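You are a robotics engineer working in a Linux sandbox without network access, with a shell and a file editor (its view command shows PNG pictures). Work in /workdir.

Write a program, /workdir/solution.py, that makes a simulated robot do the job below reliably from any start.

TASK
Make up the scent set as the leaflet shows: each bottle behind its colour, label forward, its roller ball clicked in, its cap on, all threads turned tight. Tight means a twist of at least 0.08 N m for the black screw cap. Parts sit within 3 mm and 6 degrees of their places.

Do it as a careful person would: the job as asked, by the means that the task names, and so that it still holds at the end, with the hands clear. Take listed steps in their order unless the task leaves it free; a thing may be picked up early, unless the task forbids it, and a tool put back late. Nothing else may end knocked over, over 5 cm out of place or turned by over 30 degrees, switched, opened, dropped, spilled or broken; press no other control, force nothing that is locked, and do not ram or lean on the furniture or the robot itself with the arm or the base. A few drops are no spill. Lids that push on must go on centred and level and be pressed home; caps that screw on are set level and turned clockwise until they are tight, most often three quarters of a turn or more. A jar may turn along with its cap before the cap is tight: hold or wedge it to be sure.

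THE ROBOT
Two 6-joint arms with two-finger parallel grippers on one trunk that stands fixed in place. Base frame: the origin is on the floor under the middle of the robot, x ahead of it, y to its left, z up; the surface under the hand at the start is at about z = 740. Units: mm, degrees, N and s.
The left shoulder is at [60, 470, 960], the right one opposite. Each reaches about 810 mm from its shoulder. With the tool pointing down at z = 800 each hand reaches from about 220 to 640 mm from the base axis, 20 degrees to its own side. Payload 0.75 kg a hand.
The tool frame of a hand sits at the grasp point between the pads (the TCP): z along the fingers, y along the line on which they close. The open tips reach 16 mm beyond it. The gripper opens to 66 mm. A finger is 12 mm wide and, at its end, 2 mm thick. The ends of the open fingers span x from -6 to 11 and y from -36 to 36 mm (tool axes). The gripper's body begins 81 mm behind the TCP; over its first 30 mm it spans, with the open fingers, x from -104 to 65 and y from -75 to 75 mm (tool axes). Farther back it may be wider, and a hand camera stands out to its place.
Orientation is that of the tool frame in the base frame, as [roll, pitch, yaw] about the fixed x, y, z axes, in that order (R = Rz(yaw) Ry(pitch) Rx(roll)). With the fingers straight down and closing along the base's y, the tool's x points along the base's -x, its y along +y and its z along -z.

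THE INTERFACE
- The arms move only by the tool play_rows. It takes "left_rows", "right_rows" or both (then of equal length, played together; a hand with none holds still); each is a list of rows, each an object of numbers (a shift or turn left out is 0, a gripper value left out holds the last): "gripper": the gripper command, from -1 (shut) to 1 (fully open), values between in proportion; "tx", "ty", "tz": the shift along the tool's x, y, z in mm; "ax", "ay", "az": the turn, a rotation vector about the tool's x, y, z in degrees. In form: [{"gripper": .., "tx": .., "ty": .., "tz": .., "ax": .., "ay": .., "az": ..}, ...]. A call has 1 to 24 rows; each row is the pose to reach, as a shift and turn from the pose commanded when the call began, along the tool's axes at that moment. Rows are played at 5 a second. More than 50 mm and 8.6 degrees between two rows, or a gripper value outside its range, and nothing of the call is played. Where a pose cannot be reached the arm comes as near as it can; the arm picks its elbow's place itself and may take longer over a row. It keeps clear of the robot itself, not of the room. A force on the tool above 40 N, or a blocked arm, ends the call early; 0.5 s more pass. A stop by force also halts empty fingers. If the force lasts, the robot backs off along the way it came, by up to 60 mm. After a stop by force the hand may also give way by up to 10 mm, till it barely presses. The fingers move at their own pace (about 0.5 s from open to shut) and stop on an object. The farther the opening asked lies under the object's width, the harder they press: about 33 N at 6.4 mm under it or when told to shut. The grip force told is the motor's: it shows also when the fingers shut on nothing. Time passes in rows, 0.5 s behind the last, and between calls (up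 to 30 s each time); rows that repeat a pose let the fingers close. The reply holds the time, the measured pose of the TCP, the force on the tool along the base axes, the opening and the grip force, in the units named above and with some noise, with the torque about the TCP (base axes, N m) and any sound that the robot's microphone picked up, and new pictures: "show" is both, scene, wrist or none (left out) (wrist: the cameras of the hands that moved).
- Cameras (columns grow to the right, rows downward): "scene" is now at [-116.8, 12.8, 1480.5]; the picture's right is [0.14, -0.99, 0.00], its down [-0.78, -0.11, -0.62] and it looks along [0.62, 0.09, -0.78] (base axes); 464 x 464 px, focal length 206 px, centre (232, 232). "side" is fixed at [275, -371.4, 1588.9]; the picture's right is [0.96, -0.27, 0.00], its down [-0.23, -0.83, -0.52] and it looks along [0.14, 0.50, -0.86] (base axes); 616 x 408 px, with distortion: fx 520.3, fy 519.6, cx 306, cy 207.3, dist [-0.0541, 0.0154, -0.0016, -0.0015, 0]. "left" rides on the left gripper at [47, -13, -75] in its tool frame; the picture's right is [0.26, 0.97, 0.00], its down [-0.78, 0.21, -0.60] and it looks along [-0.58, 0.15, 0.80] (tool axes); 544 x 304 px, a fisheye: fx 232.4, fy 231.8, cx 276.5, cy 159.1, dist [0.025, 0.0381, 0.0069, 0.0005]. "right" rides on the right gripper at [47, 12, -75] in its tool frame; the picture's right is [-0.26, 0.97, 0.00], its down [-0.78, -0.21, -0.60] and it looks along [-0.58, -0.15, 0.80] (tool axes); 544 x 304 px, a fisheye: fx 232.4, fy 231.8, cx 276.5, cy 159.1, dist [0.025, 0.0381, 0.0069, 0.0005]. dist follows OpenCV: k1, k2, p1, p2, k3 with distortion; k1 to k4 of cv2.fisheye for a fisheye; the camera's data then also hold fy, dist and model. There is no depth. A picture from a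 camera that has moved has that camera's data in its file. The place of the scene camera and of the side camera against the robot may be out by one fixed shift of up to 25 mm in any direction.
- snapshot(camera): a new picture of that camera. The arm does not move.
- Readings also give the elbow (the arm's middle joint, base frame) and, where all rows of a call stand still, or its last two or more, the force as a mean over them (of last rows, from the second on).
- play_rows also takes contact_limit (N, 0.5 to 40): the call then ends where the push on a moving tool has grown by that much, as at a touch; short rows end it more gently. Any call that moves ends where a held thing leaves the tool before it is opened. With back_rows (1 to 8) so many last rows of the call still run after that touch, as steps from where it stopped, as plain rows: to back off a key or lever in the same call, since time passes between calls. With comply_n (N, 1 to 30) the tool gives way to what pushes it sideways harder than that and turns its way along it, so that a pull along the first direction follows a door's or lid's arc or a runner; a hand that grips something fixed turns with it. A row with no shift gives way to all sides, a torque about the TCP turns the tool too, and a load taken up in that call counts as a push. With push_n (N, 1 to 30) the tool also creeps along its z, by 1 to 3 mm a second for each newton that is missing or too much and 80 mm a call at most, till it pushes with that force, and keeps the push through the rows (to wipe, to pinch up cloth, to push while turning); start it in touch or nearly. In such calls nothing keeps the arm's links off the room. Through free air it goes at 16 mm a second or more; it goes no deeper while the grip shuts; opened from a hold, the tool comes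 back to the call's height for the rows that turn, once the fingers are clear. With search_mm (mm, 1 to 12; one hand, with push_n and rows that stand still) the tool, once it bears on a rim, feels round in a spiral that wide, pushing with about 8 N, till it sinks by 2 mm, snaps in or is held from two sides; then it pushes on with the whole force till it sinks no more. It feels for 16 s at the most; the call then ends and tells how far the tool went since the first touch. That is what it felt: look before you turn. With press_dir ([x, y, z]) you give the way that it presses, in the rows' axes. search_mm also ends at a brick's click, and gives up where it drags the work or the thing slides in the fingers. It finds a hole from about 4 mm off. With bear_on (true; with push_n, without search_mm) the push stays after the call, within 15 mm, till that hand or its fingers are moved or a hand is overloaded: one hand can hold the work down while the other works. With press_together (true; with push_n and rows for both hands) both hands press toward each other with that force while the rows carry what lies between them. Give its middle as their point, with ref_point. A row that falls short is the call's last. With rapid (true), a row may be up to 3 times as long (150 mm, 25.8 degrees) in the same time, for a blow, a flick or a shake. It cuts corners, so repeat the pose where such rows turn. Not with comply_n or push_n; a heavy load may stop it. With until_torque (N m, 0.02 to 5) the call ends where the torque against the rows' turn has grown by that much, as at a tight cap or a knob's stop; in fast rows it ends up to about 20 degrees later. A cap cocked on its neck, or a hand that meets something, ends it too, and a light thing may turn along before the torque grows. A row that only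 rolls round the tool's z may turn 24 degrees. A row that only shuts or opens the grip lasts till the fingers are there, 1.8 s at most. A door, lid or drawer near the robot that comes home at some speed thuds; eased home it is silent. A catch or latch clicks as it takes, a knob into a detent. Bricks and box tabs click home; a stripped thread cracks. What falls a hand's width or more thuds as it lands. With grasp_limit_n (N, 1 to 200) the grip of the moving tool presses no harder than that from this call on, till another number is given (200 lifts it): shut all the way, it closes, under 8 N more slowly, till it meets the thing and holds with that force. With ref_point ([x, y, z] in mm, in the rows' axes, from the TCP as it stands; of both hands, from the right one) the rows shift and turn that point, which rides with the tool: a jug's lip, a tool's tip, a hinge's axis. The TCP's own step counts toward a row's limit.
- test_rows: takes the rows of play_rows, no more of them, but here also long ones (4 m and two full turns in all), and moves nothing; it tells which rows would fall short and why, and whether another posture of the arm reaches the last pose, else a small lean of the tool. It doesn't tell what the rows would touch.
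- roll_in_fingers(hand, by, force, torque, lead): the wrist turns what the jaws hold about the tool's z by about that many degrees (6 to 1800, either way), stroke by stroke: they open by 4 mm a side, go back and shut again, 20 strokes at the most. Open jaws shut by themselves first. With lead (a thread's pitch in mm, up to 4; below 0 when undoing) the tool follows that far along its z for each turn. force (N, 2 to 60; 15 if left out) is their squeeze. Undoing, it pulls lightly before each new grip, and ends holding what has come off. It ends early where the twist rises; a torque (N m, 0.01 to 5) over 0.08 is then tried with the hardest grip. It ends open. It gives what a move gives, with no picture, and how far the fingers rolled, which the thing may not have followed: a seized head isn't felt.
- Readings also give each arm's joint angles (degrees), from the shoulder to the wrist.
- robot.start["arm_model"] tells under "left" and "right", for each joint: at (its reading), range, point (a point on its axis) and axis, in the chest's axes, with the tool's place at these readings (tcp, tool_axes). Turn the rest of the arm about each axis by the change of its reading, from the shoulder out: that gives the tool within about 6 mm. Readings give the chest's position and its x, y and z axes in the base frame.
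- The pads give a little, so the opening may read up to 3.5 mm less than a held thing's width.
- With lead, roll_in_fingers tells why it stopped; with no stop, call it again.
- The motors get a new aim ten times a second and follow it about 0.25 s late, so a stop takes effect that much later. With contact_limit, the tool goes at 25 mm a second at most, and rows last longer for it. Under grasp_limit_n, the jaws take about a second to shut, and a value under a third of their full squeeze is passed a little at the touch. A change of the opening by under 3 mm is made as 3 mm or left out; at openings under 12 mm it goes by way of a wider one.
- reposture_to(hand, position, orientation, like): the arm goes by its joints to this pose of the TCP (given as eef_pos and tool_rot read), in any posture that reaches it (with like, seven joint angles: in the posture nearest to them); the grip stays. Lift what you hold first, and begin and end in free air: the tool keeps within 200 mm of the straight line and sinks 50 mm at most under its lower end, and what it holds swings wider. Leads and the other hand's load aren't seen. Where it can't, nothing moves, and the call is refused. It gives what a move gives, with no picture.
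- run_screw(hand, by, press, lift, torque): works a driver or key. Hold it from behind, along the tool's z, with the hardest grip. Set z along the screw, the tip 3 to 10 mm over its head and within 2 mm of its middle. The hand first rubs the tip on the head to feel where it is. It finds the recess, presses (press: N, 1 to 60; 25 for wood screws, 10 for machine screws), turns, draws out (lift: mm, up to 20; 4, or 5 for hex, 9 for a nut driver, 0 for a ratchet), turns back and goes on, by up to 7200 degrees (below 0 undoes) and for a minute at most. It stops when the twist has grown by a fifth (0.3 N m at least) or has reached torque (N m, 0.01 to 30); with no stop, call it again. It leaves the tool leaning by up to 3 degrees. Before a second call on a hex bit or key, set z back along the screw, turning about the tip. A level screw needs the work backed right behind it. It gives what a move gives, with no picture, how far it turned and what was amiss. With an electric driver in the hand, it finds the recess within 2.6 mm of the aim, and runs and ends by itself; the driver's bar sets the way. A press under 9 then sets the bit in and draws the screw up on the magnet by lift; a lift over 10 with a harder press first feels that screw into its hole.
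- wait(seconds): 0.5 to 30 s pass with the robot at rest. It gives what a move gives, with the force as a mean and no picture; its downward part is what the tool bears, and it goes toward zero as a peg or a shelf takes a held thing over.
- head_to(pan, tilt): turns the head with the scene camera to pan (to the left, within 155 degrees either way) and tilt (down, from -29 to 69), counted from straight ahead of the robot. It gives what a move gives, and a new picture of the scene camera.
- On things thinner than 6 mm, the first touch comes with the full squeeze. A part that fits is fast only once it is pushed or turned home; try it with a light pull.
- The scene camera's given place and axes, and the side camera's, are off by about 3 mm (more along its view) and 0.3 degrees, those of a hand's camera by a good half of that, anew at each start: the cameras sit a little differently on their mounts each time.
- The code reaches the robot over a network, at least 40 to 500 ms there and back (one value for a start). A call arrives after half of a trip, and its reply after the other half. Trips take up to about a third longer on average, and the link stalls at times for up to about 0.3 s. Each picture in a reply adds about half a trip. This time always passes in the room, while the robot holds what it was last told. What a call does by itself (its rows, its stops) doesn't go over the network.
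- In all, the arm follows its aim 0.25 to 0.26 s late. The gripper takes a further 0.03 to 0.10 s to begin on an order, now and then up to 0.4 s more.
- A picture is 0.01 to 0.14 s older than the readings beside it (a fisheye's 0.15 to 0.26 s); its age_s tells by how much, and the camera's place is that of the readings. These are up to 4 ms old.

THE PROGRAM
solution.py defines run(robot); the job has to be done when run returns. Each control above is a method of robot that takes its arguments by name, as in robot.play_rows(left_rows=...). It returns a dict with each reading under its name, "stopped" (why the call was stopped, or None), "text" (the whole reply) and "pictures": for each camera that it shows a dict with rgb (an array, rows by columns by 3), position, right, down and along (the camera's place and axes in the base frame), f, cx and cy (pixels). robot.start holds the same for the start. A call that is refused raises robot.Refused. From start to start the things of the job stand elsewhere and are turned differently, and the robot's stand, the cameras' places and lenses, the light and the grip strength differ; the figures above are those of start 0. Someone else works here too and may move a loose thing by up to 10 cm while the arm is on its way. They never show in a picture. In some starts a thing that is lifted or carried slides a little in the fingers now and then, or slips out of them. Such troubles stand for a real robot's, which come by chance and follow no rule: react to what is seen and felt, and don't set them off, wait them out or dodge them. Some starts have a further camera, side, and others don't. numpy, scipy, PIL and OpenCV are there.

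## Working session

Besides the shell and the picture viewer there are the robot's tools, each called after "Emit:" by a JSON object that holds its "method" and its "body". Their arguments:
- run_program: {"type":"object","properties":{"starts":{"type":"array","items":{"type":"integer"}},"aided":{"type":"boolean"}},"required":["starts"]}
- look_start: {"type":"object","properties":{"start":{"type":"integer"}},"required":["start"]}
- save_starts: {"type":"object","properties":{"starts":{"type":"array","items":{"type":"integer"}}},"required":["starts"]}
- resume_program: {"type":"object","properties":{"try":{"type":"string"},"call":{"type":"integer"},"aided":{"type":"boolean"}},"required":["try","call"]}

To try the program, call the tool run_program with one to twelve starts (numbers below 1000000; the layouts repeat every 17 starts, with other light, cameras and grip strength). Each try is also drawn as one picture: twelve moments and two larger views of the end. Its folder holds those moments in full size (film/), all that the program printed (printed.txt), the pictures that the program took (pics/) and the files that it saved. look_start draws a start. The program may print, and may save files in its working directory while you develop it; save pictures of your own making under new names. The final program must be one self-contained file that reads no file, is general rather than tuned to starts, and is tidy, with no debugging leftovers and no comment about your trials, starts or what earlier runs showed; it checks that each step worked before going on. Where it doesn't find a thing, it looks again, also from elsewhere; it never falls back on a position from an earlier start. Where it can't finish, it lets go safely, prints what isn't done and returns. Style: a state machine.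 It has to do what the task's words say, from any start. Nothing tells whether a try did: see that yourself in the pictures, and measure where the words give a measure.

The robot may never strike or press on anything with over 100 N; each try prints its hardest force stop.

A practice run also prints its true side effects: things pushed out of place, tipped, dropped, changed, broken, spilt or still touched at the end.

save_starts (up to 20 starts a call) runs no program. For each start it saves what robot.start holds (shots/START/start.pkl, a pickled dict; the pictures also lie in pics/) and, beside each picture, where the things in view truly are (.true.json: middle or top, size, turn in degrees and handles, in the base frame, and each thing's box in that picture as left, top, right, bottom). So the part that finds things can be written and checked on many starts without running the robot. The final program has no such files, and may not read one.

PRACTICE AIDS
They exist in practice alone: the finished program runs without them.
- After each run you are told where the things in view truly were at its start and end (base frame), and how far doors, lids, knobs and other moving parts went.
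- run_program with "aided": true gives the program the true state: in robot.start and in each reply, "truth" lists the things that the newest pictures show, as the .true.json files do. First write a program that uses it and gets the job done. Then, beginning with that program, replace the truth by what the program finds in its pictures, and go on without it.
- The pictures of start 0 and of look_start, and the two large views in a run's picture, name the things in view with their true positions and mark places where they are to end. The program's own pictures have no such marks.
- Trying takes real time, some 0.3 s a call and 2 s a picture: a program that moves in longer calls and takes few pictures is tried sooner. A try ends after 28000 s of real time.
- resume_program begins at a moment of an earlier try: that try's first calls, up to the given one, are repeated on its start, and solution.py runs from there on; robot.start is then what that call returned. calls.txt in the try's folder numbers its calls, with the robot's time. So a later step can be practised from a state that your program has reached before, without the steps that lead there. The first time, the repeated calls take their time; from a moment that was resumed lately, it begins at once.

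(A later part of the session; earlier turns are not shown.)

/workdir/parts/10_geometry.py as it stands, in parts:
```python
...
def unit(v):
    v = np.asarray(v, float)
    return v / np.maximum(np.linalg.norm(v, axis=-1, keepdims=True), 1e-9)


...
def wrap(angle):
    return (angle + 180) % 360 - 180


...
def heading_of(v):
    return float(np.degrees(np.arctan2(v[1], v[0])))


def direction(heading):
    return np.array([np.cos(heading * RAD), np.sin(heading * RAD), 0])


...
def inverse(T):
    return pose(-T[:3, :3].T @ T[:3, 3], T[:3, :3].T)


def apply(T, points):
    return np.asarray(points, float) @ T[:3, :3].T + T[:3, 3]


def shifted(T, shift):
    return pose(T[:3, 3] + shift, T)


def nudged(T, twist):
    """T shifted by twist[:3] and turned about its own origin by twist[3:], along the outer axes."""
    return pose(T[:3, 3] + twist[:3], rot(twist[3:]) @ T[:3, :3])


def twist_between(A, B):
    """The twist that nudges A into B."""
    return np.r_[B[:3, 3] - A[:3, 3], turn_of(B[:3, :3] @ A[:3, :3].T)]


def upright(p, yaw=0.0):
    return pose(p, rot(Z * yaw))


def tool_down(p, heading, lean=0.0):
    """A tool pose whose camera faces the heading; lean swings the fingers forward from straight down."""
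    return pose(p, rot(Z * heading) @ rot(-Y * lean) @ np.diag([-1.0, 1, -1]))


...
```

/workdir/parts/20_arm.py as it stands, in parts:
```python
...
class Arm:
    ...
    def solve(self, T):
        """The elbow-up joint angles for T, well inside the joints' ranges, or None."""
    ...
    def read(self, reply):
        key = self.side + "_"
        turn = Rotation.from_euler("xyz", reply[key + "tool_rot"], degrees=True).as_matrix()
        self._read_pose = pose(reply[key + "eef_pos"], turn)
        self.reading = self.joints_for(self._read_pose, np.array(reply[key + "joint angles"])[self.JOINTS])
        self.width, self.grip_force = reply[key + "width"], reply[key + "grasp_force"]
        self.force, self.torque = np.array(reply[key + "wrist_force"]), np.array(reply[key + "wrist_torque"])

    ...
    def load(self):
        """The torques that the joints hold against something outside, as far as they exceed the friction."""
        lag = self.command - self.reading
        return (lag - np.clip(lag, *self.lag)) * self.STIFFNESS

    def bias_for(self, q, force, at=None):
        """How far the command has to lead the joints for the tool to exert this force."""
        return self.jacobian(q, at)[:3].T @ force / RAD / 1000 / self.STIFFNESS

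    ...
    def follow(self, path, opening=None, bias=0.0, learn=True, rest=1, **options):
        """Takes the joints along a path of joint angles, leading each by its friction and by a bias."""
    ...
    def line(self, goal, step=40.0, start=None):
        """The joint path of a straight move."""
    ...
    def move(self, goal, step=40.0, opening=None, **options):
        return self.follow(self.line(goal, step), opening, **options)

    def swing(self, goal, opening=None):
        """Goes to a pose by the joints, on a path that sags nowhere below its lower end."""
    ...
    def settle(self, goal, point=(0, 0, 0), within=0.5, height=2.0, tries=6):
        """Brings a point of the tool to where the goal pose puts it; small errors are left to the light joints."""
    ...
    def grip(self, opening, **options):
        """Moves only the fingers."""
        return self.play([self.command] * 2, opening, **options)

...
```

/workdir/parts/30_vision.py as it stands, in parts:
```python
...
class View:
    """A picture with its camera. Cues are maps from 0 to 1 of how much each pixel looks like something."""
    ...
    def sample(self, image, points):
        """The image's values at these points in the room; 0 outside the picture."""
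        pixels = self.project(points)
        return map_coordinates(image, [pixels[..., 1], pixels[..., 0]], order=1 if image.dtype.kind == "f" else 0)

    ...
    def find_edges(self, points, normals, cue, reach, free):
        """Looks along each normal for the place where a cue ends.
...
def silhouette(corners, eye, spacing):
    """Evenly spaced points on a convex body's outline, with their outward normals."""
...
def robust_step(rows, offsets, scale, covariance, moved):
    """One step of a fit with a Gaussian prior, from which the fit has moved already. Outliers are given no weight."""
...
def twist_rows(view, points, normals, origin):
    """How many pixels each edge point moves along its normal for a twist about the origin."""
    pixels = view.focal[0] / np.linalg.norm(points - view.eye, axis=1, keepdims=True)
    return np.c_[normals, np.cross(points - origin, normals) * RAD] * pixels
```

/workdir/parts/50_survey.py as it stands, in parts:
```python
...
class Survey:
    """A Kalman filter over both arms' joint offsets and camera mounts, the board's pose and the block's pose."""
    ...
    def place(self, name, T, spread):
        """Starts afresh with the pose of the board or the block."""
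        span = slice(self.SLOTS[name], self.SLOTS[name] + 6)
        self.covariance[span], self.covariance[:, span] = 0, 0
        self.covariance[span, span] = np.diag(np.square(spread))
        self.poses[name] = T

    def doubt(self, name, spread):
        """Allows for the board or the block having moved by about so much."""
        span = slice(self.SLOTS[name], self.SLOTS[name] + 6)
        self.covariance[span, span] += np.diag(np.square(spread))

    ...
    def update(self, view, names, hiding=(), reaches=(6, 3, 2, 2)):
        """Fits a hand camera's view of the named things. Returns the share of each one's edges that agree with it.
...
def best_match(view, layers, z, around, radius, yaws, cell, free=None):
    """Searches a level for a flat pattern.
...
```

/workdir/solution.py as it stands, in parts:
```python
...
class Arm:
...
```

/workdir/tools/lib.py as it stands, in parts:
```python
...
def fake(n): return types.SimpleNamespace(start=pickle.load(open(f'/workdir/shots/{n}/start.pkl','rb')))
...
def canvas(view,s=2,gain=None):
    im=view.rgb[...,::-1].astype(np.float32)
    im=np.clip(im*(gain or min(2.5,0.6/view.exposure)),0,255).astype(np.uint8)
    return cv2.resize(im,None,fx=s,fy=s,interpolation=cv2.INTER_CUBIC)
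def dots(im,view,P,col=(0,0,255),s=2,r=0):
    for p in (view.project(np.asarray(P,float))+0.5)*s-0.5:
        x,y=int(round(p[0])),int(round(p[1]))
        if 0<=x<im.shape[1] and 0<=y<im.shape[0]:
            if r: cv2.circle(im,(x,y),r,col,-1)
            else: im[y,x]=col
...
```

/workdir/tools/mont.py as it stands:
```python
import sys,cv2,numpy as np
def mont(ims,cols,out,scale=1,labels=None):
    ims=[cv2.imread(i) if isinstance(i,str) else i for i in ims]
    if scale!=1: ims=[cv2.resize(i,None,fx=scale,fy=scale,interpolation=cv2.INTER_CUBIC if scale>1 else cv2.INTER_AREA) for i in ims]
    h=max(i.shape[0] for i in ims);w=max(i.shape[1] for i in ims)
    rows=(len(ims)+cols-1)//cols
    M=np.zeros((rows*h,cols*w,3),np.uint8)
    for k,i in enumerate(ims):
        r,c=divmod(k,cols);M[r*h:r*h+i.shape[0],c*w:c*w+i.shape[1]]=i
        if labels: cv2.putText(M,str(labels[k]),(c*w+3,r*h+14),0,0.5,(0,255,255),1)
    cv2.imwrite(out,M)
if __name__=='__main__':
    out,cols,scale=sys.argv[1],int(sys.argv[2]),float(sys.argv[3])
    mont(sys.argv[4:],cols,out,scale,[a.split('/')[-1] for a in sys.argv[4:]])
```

View /workdir/v/a.png

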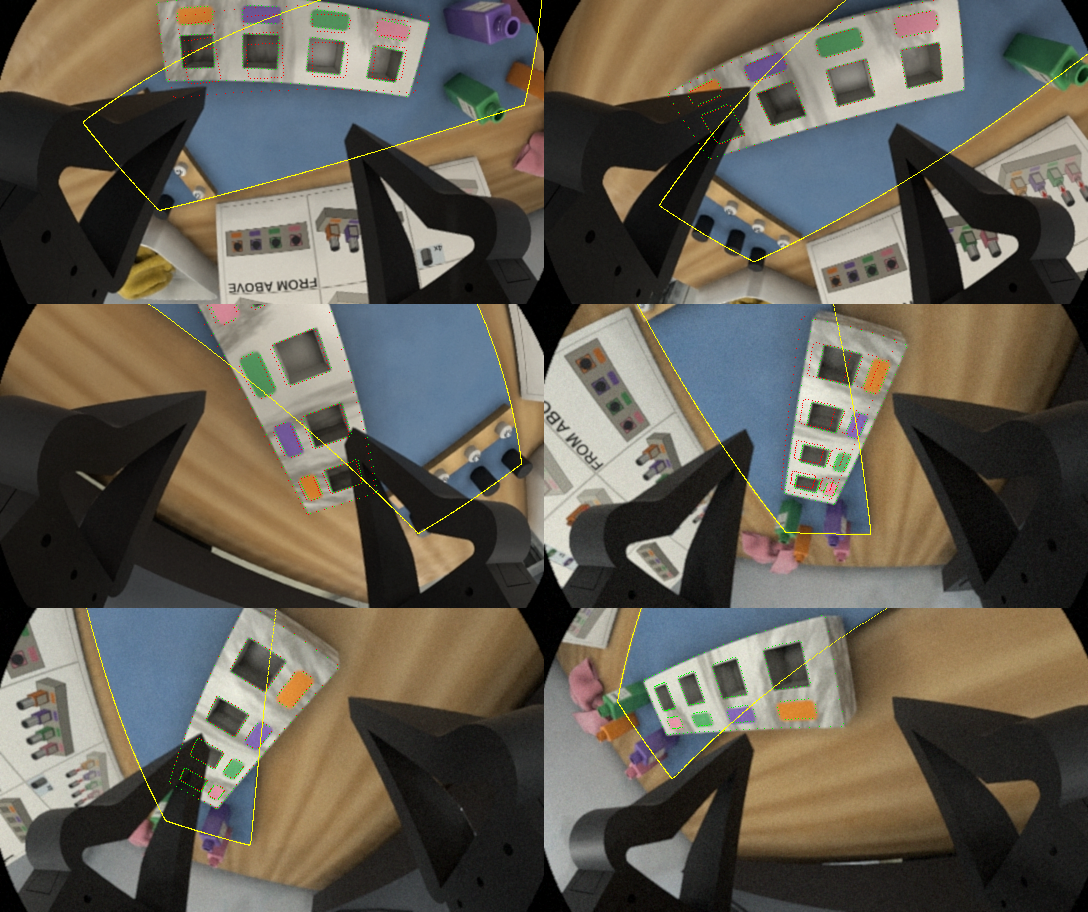

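```bash
cd /workdir; cat > tools/devhead.py <<'EOF'


# ================================================================ development harness
import pickle, time, traceback
np.set_printoptions(precision=2, suppress=True, linewidth=200)
OUT = open("out.txt", "w")
LOG = []
def say(*a):
    print(f"[{len(LOG)}]", *a, file=OUT, flush=True)
class Recorder:
    def __init__(self, robot):
        self._robot, self.start, self.Refused = robot, robot.start, robot.Refused
    def __getattr__(self, name):
        def call(**kw):
            try:
                d = getattr(self._robot, name)(**kw)
            except self.Refused as e:
                LOG.append((name, kw, {"refused": str(e)})); say("REFUSED", name, e); raise
            LOG.append((name, kw, d))
            if d.get("stopped"): say("STOPPED", name, d["stopped"])
            return d
        return call
_run = run
def run(robot):
    try:
        _run(Recorder(robot))
    except Exception:
        traceback.print_exc(file=OUT); traceback.print_exc()
    finally:
        OUT.flush()
        pickle.dump((robot.start, LOG), open("log.pkl", "wb"))
EOF
cat > tools/build.sh <<'EOF'
#!/bin/bash
# build.sh [extra files]: development build
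cd /workdir; cat parts/*.py "$@" tools/devhead.py > solution.py; python3 -m py_compile solution.py && wc -l solution.py
EOF
chmod +x tools/build.sh
cat > exp/e4.py <<'EOF'
def look(robot, arm):
    robot.wait(seconds=0.5) if False else None
    return View(robot.snapshot(camera=arm.side)["pictures"][arm.side], arm)

def run(robot):
    L, R = Arm(robot, "left"), Arm(robot, "right")
    S = Survey([L, R])
    v = View(robot.start["pictures"]["scene"])
    B, sc = best_match(v, BOARD_PATTERN, 753, (480, 70), 200, np.arange(-30, 31, 2), 6)
    K, s2 = best_match(v, BLOCK_PATTERN, 787, (430, 70), 230, np.arange(0, 360, 5), 4)
    S.place("board", B, [15, 15, .3, .1, .1, 2]); S.place("block", K, [15, 15, 1, 3, 3, 4])
    R.swing(tool_down([330, -330, 1000], 0))
    for i, (h, back, z) in enumerate([(-30, 50, 950), (-90, 40, 900), (20, 40, 880), (-140, 30, 900)]):
        goal = tool_down(S.poses["block"][:3, 3] * [1, 1, 0] - direction(h) * back + Z * z, h)
        if L.solve(goal) is None: say("skip"); continue
        L.swing(goal)
        say("err", twist_between(goal, L.T), L.lag)
        ag = S.update(look(robot, L), ["block", "board"], reaches=(24, 12, 6, 3, 2, 2) if i < 2 else (8, 4, 2, 2))
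        say(ag, L.offsets, S.poses["block"][:3, 3])
    K = S.poses["block"]
    yaw = heading_of(K[:3, 0])
    # fingers close along the block's x
    h = min((wrap(yaw + 90), wrap(yaw - 90)), key=lambda a: abs(wrap(a + 30)))
    spot = apply(K, [0, 9, 0]) + direction(h) * 2.5
    L.swing(tool_down(spot + Z * 45, h), 56)
    for w in (66, 45, 30, 16, 0, 56):
        L.grip(w); L.grip(w); look(robot, L); say("width", w, L.width)
    ag = S.update(look(robot, L), ["block"]); say(ag)
    K = S.poses["block"]; spot = apply(K, [0, 9, 0]) + direction(h) * 2.5
    G = tool_down(spot + Z * 22, h)
    L.move(G); say("err", twist_between(G, L.T))
    say(L.settle(G), twist_between(G, L.T))
    G = tool_down(spot + Z * 2, h)
    L.move(G, 10); say("err", twist_between(G, L.T), L.force)
    look(robot, L)
    hold = inverse(K) @ G
    target = upright([290, -10, 774], min((90, -90), key=lambda a: abs(wrap(a - yaw))))
    tw = twist_between(K, target)
    n = 12
    for i in range(1, n + 1):
        t = tw * i / n
        t[2] = 0 if i < 7 else -13
        G = nudged(K, t) @ hold
        G[:3, :3] = tool_down([0, 0, 0], heading_of(-G[:3, 0]))[:3, :3]
        q = L.line(G, 8)
        r = L.follow(q, bias=L.bias_for(L.q, unit(tw[:3] * [1, 1, 0]) * 4), learn=False)
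        S.doubt("block", [12, 12, 4, 4, 4, 8])
        ag = S.update(look(robot, L), ["block"], reaches=(24, 12, 6, 3, 2, 2))
        Kn = S.poses["block"]
        say(i, "err", twist_between(G, L.T), "F", L.force, ag, twist_between(nudged(K, t), Kn))
    L.move(shifted(L.T, Z * 80))
    look(robot, L)
    L.swing(tool_down([330, 330, 1000], 0))
EOF
tools/build.sh exp/e4.py
```

```text
809 solution.py
```

Emit:
{"method": "run_program", "body": {"starts": [5], "aided": true}}

```text
start 5: the program ran to its end; ended at 84 s after 60 calls; force stops 0; side effects: none; picture: runs/007_start5/film.png
truly, at the start (base frame, mm): marble tester block middle [419.0, 76.0, 770.0], turned -112.0 degrees; pink scent bottle middle [433.0, 325.0, 790.0], turned -95.0 degrees; green scent bottle middle [516.0, 249.0, 790.0], turned 27.0 degrees; purple scent bottle middle [436.0, 250.0, 790.0], turned -79.0 degrees; orange scent bottle middle [517.0, 347.0, 790.0], turned -115.0 degrees; roller ball middle [428.0, -106.0, 768.0], turned -88.0 degrees; black screw cap middle [422.0, -171.0, 769.0], turned -88.0 degrees; roller ball middle [472.0, -104.0, 768.0], turned -88.0 degrees; black screw cap middle [472.0, -181.0, 769.0], turned -88.0 degrees; roller ball middle [516.0, -102.0, 768.0], turned -88.0 degrees; black screw cap middle [522.0, -167.0, 769.0], turned -88.0 degrees; roller ball middle [560.0, -101.0, 768.0], turned -88.0 degrees; black screw cap middle [572.0, -177.0, 769.0], turned -88.0 degrees; blue work board middle [487.0, 77.0, 752.0], turned -88.0 degrees; scent set leaflet middle [725.0, 93.0, 873.0], turned -95.0 degrees
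truly, at the end (base frame, mm): marble tester block middle [304.0, 6.0, 757.0], turned -92.0 degrees; pink scent bottle middle [433.0, 325.0, 790.0], turned -95.0 degrees; green scent bottle middle [515.0, 249.0, 790.0], turned 27.0 degrees; purple scent bottle middle [436.0, 250.0, 790.0], turned -79.0 degrees; orange scent bottle middle [517.0, 347.0, 790.0], turned -115.0 degrees; roller ball middle [428.0, -106.0, 768.0], turned -88.0 degrees; black screw cap middle [422.0, -171.0, 769.0], turned -88.0 degrees; roller ball middle [472.0, -104.0, 768.0], turned -88.0 degrees; black screw cap middle [472.0, -181.0, 769.0], turned -88.0 degrees; roller ball middle [516.0, -103.0, 768.0], turned -88.0 degrees; black screw cap middle [521.0, -167.0, 769.0], turned -88.0 degrees; roller ball middle [560.0, -101.0, 768.0], turned -88.0 degrees; black screw cap middle [572.0, -178.0, 769.0], turned -88.0 degrees; blue work board middle [487.0, 76.0, 752.0], turned -88.0 degrees; towel middle [650.0, 519.0, 766.0], its own corners [[659.0, 427.0, 743.0], [712.0, 516.0, 743.0], [698.0, 634.0, 743.0], [600.0, 440.0, 773.0]], 20% lying open
```

```bash
cd /workdir; cat runs/007_start5/out.txt
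```

```text
[2] err [-0.7  -1.1  -2.9   0.06  0.31 -0.2 ] [[-0.19 -0.88 -0.42 -0.29 -0.25 -0.19]
 [ 0.13  0.54  0.46  0.12  0.32  0.33]]
[3] {'block': np.float64(0.9759450171821306), 'board': np.float64(0.8282828282828283)} [-0.48 -0.15 -0.13  0.06 -0.99  2.09] [427.    77.34 787.2 ]
[4] err [ 1.13  0.11  0.56 -0.1  -0.31 -0.01] [[-0.17 -0.91 -0.45 -0.19 -0.08 -0.17]
 [ 0.15  0.6   0.46  0.17  0.38  0.36]]
[5] {'block': np.float64(0.9866666666666667), 'board': np.float64(0.7037037037037037)} [-0.19 -0.19 -0.1   0.02 -0.61  3.02] [425.4   78.96 787.09]
[6] err [-0.    0.4  -0.87  0.22  0.15  0.11] [[-0.17 -0.98 -0.34 -0.23 -0.25 -0.21]
 [ 0.16  0.48  0.49  0.18  0.37  0.3 ]]
[7] {'block': np.float64(0.9899665551839465), 'board': np.float64(0.7777777777777778)} [-0.43 -0.21 -0.18  0.29 -0.45  2.14] [425.78  78.78 787.47]
[9] err [-1.11  0.81 -2.22  0.43  0.29 -0.08] [[-0.22 -1.06 -0.39 -0.15 -0.29 -0.21]
 [ 0.16  0.34  0.49  0.23  0.2   0.32]]
[10] {'block': np.float64(0.9895470383275261), 'board': np.float64(0.5813953488372093)} [-0.42 -0.26 -0.16  0.34 -0.47  2.35] [425.43  78.39 787.47]
[14] width 66 66.0
[17] width 45 45.0
[20] width 30 30.0
[23] width 16 16.0
[26] width 0 0.0
[29] width 56 56.2
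[30] {'block': np.float64(0.9745762711864406)}
[31] err [ 0.2  -0.42  1.97 -0.21 -0.13 -0.3 ]
[31] True [ 0.2  -0.42  1.97 -0.21 -0.13 -0.3 ]
[32] err [ 0.58  0.7   1.22  0.24 -0.11  0.21] [ 1.8 -2.   4.6]
[35] 1 err [-6.66 -5.88  1.25 -1.73  2.28  0.68] F [15.9 -5.9 -4.7] {'block': np.float64(0.9080459770114943)} [ 0.82  0.29  0.43 -0.21 -4.83 -1.44]
[37] 2 err [-5.8  -5.69  3.84 -1.9   2.08  1.01] F [15.4 -7.   1.3] {'block': np.float64(0.9162011173184358)} [-0.57  0.05 -0.04  0.25 -7.96 -1.51]
[39] 3 err [-4.12 -6.01  4.85 -2.23  1.62  0.53] F [16.9 -7.9  0.1] {'block': np.float64(0.8983050847457628)} [ 3.92  3.11 -1.68  1.36 -9.12 -2.58]
[41] 4 err [ 4.97 -0.15  4.84 -2.09  1.53 -0.04] F [ 7.6  7.2 10.5] {'block': np.float64(0.9147727272727273)} [12.76  9.33 -2.16  1.62 -8.9  -3.73]
[43] 5 err [ 5.26  0.11  4.82 -1.97  1.55  1.69] F [13.9 -0.7  8.9] {'block': np.float64(0.9248554913294798)} [12.45 10.05 -3.53  1.78 -7.48 -3.27]
[45] 6 err [ 3.56 -0.06  3.09 -1.93  1.61  2.12] F [11.   0.2  5. ] {'block': np.float64(0.8977272727272727)} [ 9.81  9.76 -6.27  0.94 -6.75 -2.37]
[47] 7 err [13.71  5.61 15.8  -2.19  1.42  0.25] F [ 9.9  9.8 23.3] {'block': np.float64(0.9186046511627907)} [21.49 17.    6.66  1.18 -6.65 -4.21]
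[49] 8 err [21.25  5.64 15.22 -2.38  0.7   1.77] F [ 5.1 17.7 17. ] {'block': np.float64(0.9294117647058824)} [27.83 16.74  6.65  1.66 -5.84 -3.93]
[51] 9 err [31.12 10.89 15.33 -2.67  0.19  0.6 ] F [13.8 10.2 19.2] {'block': np.float64(0.9239766081871345)} [38.05 22.2   6.58  1.96 -5.43 -5.41]
[53] 10 err [20.94  6.43  9.67 -1.82  1.09  3.13] F [ 7.5 15.6 10.7] {'block': np.float64(0.22727272727272727)} [49.36 29.55  6.58  2.11 -5.38 -7.28]
[55] 11 err [28.42 10.26  9.68 -2.08  0.58  2.26] F [15.2  6.6 14.4] {'block': np.float64(0.2153846153846154)} [60.67 36.9   6.58  2.25 -5.33 -9.15]
[57] 12 err [25.25  7.89 10.07 -1.61  0.87  2.88] F [ 5.7 19.8 11.8] {'block': np.float64(0.04411764705882353)} [ 71.98  44.24   6.58   2.4   -5.27 -11.01]
```

View /workdir/runs/007_start5/film.png

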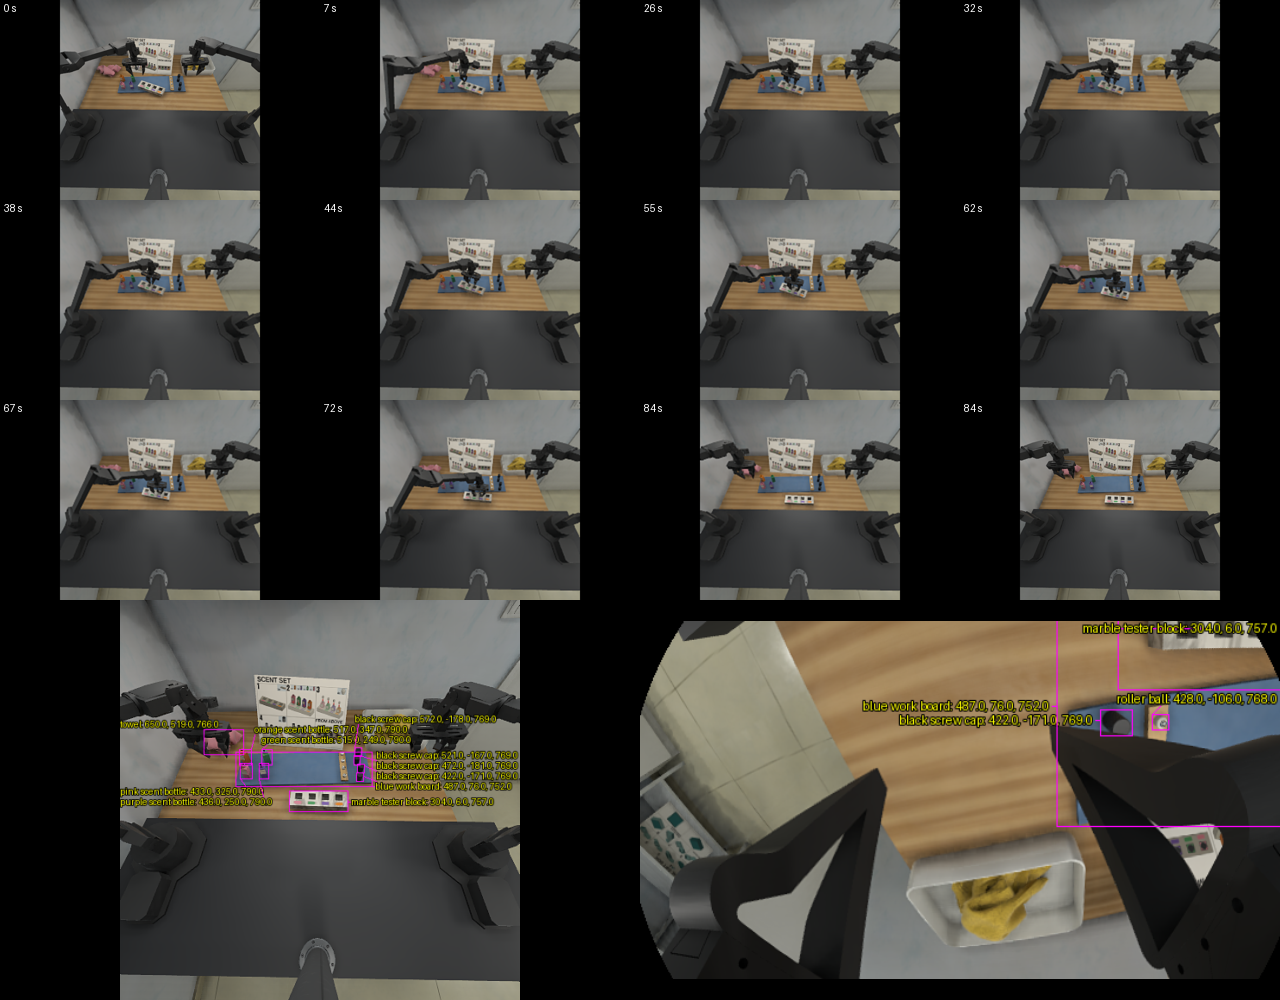

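```bash
cd /workdir; cat > tools/showlog.py <<'EOF'
exec(open('/workdir/tools/lib.py').read())
# showlog run cols scale idx...
st,log=pickle.load(open(glob.glob(f'/workdir/runs/{sys.argv[1]}*/log.pkl')[0],'rb'))
ims=[];lab=[]
for i in map(int,sys.argv[4:]):
    while not log[i-1][2].get('pictures'): i+=1
    for k,p in log[i-1][2]['pictures'].items():
        ims.append(np.clip((p['rgb'][...,::-1]/255.)**0.75*270,0,255).astype(np.uint8));lab.append(f'{i} {k}')
mont(ims,int(sys.argv[2]),'/workdir/v/a.png',float(sys.argv[3]),lab)
EOF
python3 tools/showlog.py 007 2 1.2 14 17 20 26 33 47
```

```text
(no output)
```

View /workdir/v/a.png

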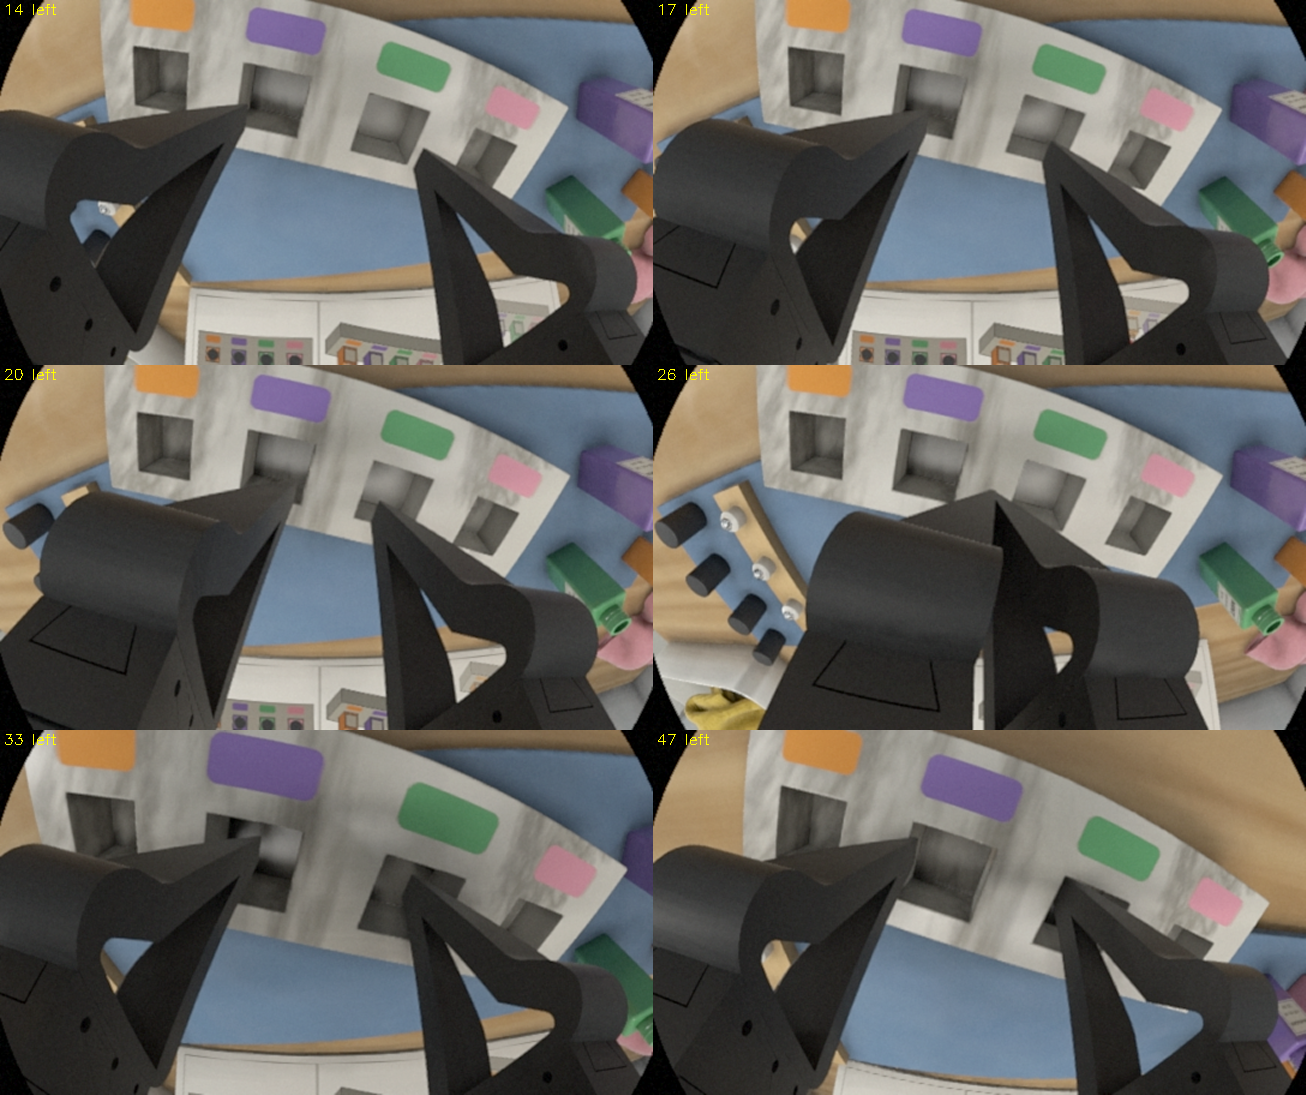

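```bash
cd /workdir; cat > tools/carve.py <<'EOF'
exec(open('/workdir/tools/lib.py').read())
st,log=pickle.load(open(glob.glob('/workdir/runs/007*/log.pkl')[0],'rb'))
a=Arm(types.SimpleNamespace(start=st),'left')
xs,ts,zs=np.arange(-45,46,1.),np.arange(-6,66,1.),np.arange(-72,22,1.)
G=np.stack(np.meshgrid(xs,ts,zs,indexing='ij'),-1)
occ=np.ones(G.shape[:3],bool);seen=np.zeros(G.shape[:3],int)
ms=[]
for i,(n,kw,d) in enumerate(log):
    if 'time' in d: a.read(d);continue
    if i+1 not in(14,17,20,23,26,29,3,5,7,10,59):continue
    v=View(d['pictures']['left'],a)
    bright=((v.value>0.36)|((v.saturation>0.3)&(v.value>0.18))).astype(np.uint8)
    ms.append(cv2.cvtColor(bright*255,8))
    for sd in(-1,1):
        P=apply(v.tool,(G+Y*a.width/2)*[1,sd,1])
        occ&=v.sample(bright,P)==0
        seen+=v.sample(np.ones_like(bright),P)
occ&=seen>6
for z in (18,16,14,12,8,4,0,-5,-10,-15,-20,-25,-30,-35,-40,-45,-50,-55):
    o=occ[:,:,list(zs).index(z)]
    if o.any():
        i,j=np.nonzero(o);print(z,'x',xs[i].min(),xs[i].max(),'t',ts[j].min(),ts[j].max())
ims=[cv2.resize(cv2.cvtColor(occ[:,:,list(zs).index(z)].astype(np.uint8)*200+30,8),None,fx=2,fy=2,interpolation=0) for z in range(16,-64,-4)]
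ims+=[cv2.resize(cv2.cvtColor(occ[list(xs).index(x)].T.astype(np.uint8)*200+30,8),None,fx=2,fy=2,interpolation=0) for x in range(-15,25,4)]
mont(ims,10,'v/a.png',1,list(range(16,-64,-4))+list(range(-15,25,4)))
pickle.dump((xs,ts,zs,occ),open('v/occ.pkl','wb'))
EOF
python3 tools/carve.py
```

```text
18 x -45.0 8.0 t 2.0 65.0
16 x -45.0 8.0 t 2.0 65.0
14 x -45.0 9.0 t 2.0 65.0
12 x -45.0 10.0 t 1.0 65.0
8 x -45.0 11.0 t 1.0 65.0
4 x -45.0 12.0 t 2.0 63.0
0 x -45.0 13.0 t 2.0 61.0
-5 x -45.0 14.0 t 1.0 60.0
-10 x -45.0 15.0 t 1.0 65.0
-15 x -45.0 16.0 t 1.0 65.0
-20 x -45.0 18.0 t 1.0 60.0
-25 x -45.0 19.0 t 0.0 56.0
-30 x -45.0 21.0 t 0.0 54.0
-35 x -45.0 23.0 t 4.0 65.0
-40 x -45.0 25.0 t 4.0 65.0
-45 x -45.0 27.0 t 5.0 64.0
-50 x -45.0 30.0 t 5.0 59.0
-55 x -45.0 33.0 t 5.0 63.0
```

View /workdir/v/a.png

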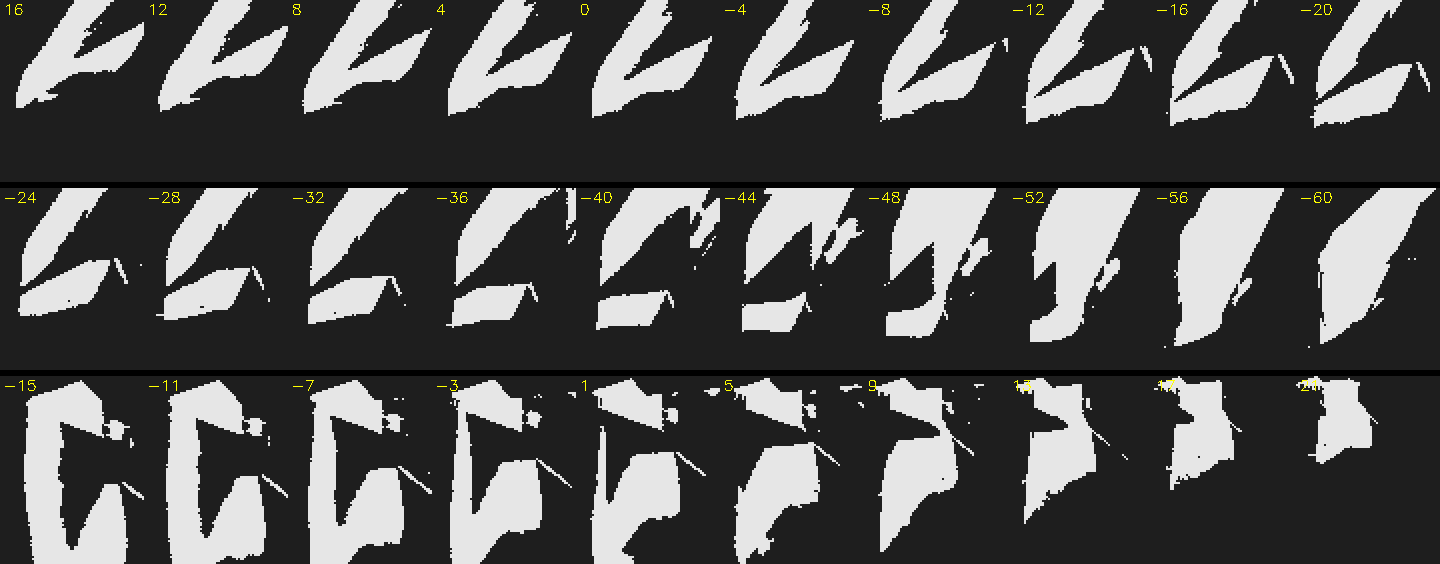

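```bash
cd /workdir; cat > tools/carve2.py <<'EOF'
exec(open('/workdir/tools/lib.py').read())
st,log=pickle.load(open(glob.glob('/workdir/runs/007*/log.pkl')[0],'rb'))
a=Arm(types.SimpleNamespace(start=st),'left')
ims=[];k=4
def grid(im,a0,b0):
    for u in range(-100,100,10):
        c=(0,255,255) if u==0 else (90,160,160)
        x=int((u-a0)*k);y=int((u-b0)*k)
        if 0<=x<im.shape[1]: im[::3,x]=c
        if 0<=y<im.shape[0]: im[y,::3]=c
    return im
for i,(n,kw,d) in enumerate(log):
    if 'time' in d: a.read(d);continue
    if i+1 not in(14,20):continue
    v=View(d['pictures']['left'],a);rgb=(v.rgb[...,::-1]/255.)**0.55*290
    for sd in(-1,1):
        t,z=np.meshgrid(np.arange(-10,60,1/k),np.arange(-60,22,1/k))
        P=apply(v.tool,np.stack([8.5+.27*(16-z),sd*(t+a.width/2),z],-1))
        ims.append(grid(np.clip(np.stack([v.sample(rgb[...,c],P) for c in range(3)],-1),0,255).astype(np.uint8),-10,-60))
        x,z=np.meshgrid(np.arange(-35,35,1/k),np.arange(-60,22,1/k))
        P=apply(v.tool,np.stack([x,sd*(0*x+0.5+a.width/2),z],-1))
        ims.append(grid(np.clip(np.stack([v.sample(rgb[...,c],P) for c in range(3)],-1),0,255).astype(np.uint8),-35,-60))
mont(ims,4,'v/a.png')
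EOF
python3 tools/carve2.py
```

```text
(no output)
```

View /workdir/v/a.png

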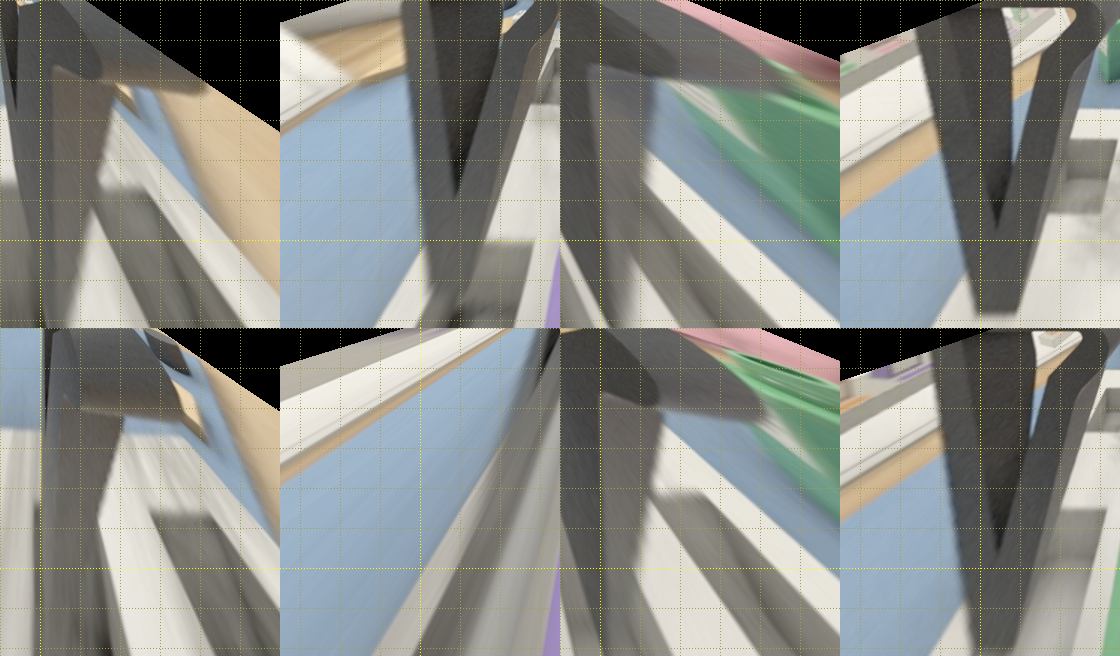

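```bash
cd /workdir; cat > tools/fingfit.py <<'EOF'
exec(open('/workdir/tools/lib.py').read())
from scipy.optimize import least_squares
FINGER[:]=[]
groups=[]
for n in range(17):
    r=fake(n)
    for s in('left','right'):
        a=Arm(r,s);v=View(r.start['pictures'][s],a);v.T=a.mount.copy();groups.append([v])
st,log=pickle.load(open(glob.glob('/workdir/runs/007*/log.pkl')[0],'rb'))
a=Arm(types.SimpleNamespace(start=st),'left')
for i,(n,kw,d) in enumerate(log):
    if 'time' in d: a.read(d);continue
    if i+1 in(14,17,20,23,29,3,5,7,10,59):
        v=View(d['pictures']['left'],a);v.T=a.mount.copy();groups[10].append(v)
r=fake(0);arms={s:Arm(r,s) for s in('left','right')}
for e in pickle.load(open('runs/003_start0/log.pkl','rb')):
    a=arms[e['side']]
    if 'time' in e['d']: a.read(e['d']);continue
    if a.side in e['d']['pictures'] and len(groups[a.side=='right'])<9 and a.width>8:
        v=View(e['d']['pictures'][a.side],a);v.T=a.mount.copy();groups[a.side=='right'].append(v)
print([(round(v.width)) for g in groups[:2] for v in g])
def wedge(p):
    return np.array([[x,t,z] for z,xs,ts in((16,p[0:2],p[2:4]),(-35,p[4:6],p[6:8])) for x in xs for t in ts])
p=np.array([-3.5,8.5,0,2,-17,22,0,17.]);p0=p.copy();E=np.zeros((len(groups),6));M=[g[0].T.copy() for g in groups]
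sig=np.array([1.7,1.7,2.5,.17,.17,.17])
for reach in(10,6,3,2,2,2):
    A=[];b=[]
    for k,g in enumerate(groups):
        for v in g:
            v.T=nudged(M[k],E[k])
            for sd in(-1,1):
                C=(wedge(p)+Y*v.width/2)*[1,sd,1]
                P,N=silhouette(C,v.eye,0.7);keep=P[:,2]>-28;P,N=P[keep],N[keep]
                off,vis,f=v.find_edges(P,N,'black',reach,v.free)
                P,N,off=P[f],N[f],off[f]
                rows=np.zeros((len(P),8+6*len(groups)));tr=twist_rows(v,P,N,v.eye)
                rows[:,8+6*k:14+6*k]=-tr
                u=(16-P[:,2])/51;Q=P*[1,sd,1]-Y*v.width/2
                lo=p[0]*(1-u)+p[4]*u;hi=p[1]*(1-u)+p[5]*u;fx=(Q[:,0]-lo)/(hi-lo)
                lo=p[2]*(1-u)+p[6]*u;hi=p[3]*(1-u)+p[7]*u;ft=(Q[:,1]-lo)/(hi-lo)
                rows[:,:8]=np.c_[tr[:,0]*(1-u)*(1-fx),tr[:,0]*(1-u)*fx,sd*tr[:,1]*(1-u)*(1-ft),sd*tr[:,1]*(1-u)*ft,tr[:,0]*u*(1-fx),tr[:,0]*u*fx,sd*tr[:,1]*u*(1-ft),sd*tr[:,1]*u*ft]
                A.append(rows*.5);b.append(off*.5)
    A=np.vstack(A);b=np.concatenate(b)
    st_,cov=robust_step(A,b,reach/8,np.diag(np.r_[[1,1,1,1,4,4,2,4],np.tile(sig,len(groups))]**2),np.r_[p-p0,E.ravel()])
    p+=st_[:8];E+=st_[8:].reshape(-1,6);print(reach,p,len(b),np.median(abs(b-A@st_))*2)
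print(E.mean(0),E.std(0));print(E[::2].mean(0),E[1::2].mean(0));print(E[10],E[11],E[18],E[19])
ims=[]
for v in [groups[10][3],groups[10][7],groups[3][0],groups[8][0]]:
    im=canvas(v,3)
    for sd in(-1,1): dots(im,v,silhouette((wedge(p)+Y*v.width/2)*[1,sd,1],v.eye,.5)[0],(0,255,0),3)
    ims.append(im[200:700,450:1150])
mont(ims,2,'v/a.png')
EOF
python3 tools/fingfit.py
```

```text
[66, 66, 66, 66, 66, 66, 66, 66, 66, 66, 66, 66, 66, 66]
10 [ -1.95   7.22   0.36   2.94 -19.43  17.84   4.45  26.18] 12583 0.4752986850916958
6 [ -1.88   7.28   0.21   2.52 -19.94  17.57   5.01  25.84] 14258 0.41697885597251283
3 [ -2.12   7.87  -0.11   2.06 -20.09  18.28   4.84  23.6 ] 14139 0.11029117710282366
2 [ -2.11   7.91  -0.12   1.96 -20.05  18.29   4.81  23.6 ] 13950 0.0880388634135375
2 [ -2.11   7.91  -0.12   1.95 -20.05  18.29   4.81  23.6 ] 13950 0.08583636387387476
2 [ -2.11   7.91  -0.12   1.95 -20.05  18.29   4.81  23.59] 13950 0.085819884087599
[-0.03  0.92 -0.59 -0.01 -0.   -0.02] [1.34 0.95 1.56 0.04 0.03 0.07]
[-0.4   0.96 -0.46 -0.01 -0.01 -0.05] [ 0.34  0.89 -0.73 -0.01  0.    0.  ]
[-2.29  0.91  0.13 -0.06 -0.04 -0.09] [-0.93  0.46  0.94  0.01 -0.01 -0.02] [ 0.09  0.49 -1.48 -0.03  0.01  0.06] [ 0.71  0.94 -2.09  0.05  0.01 -0.05]
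```

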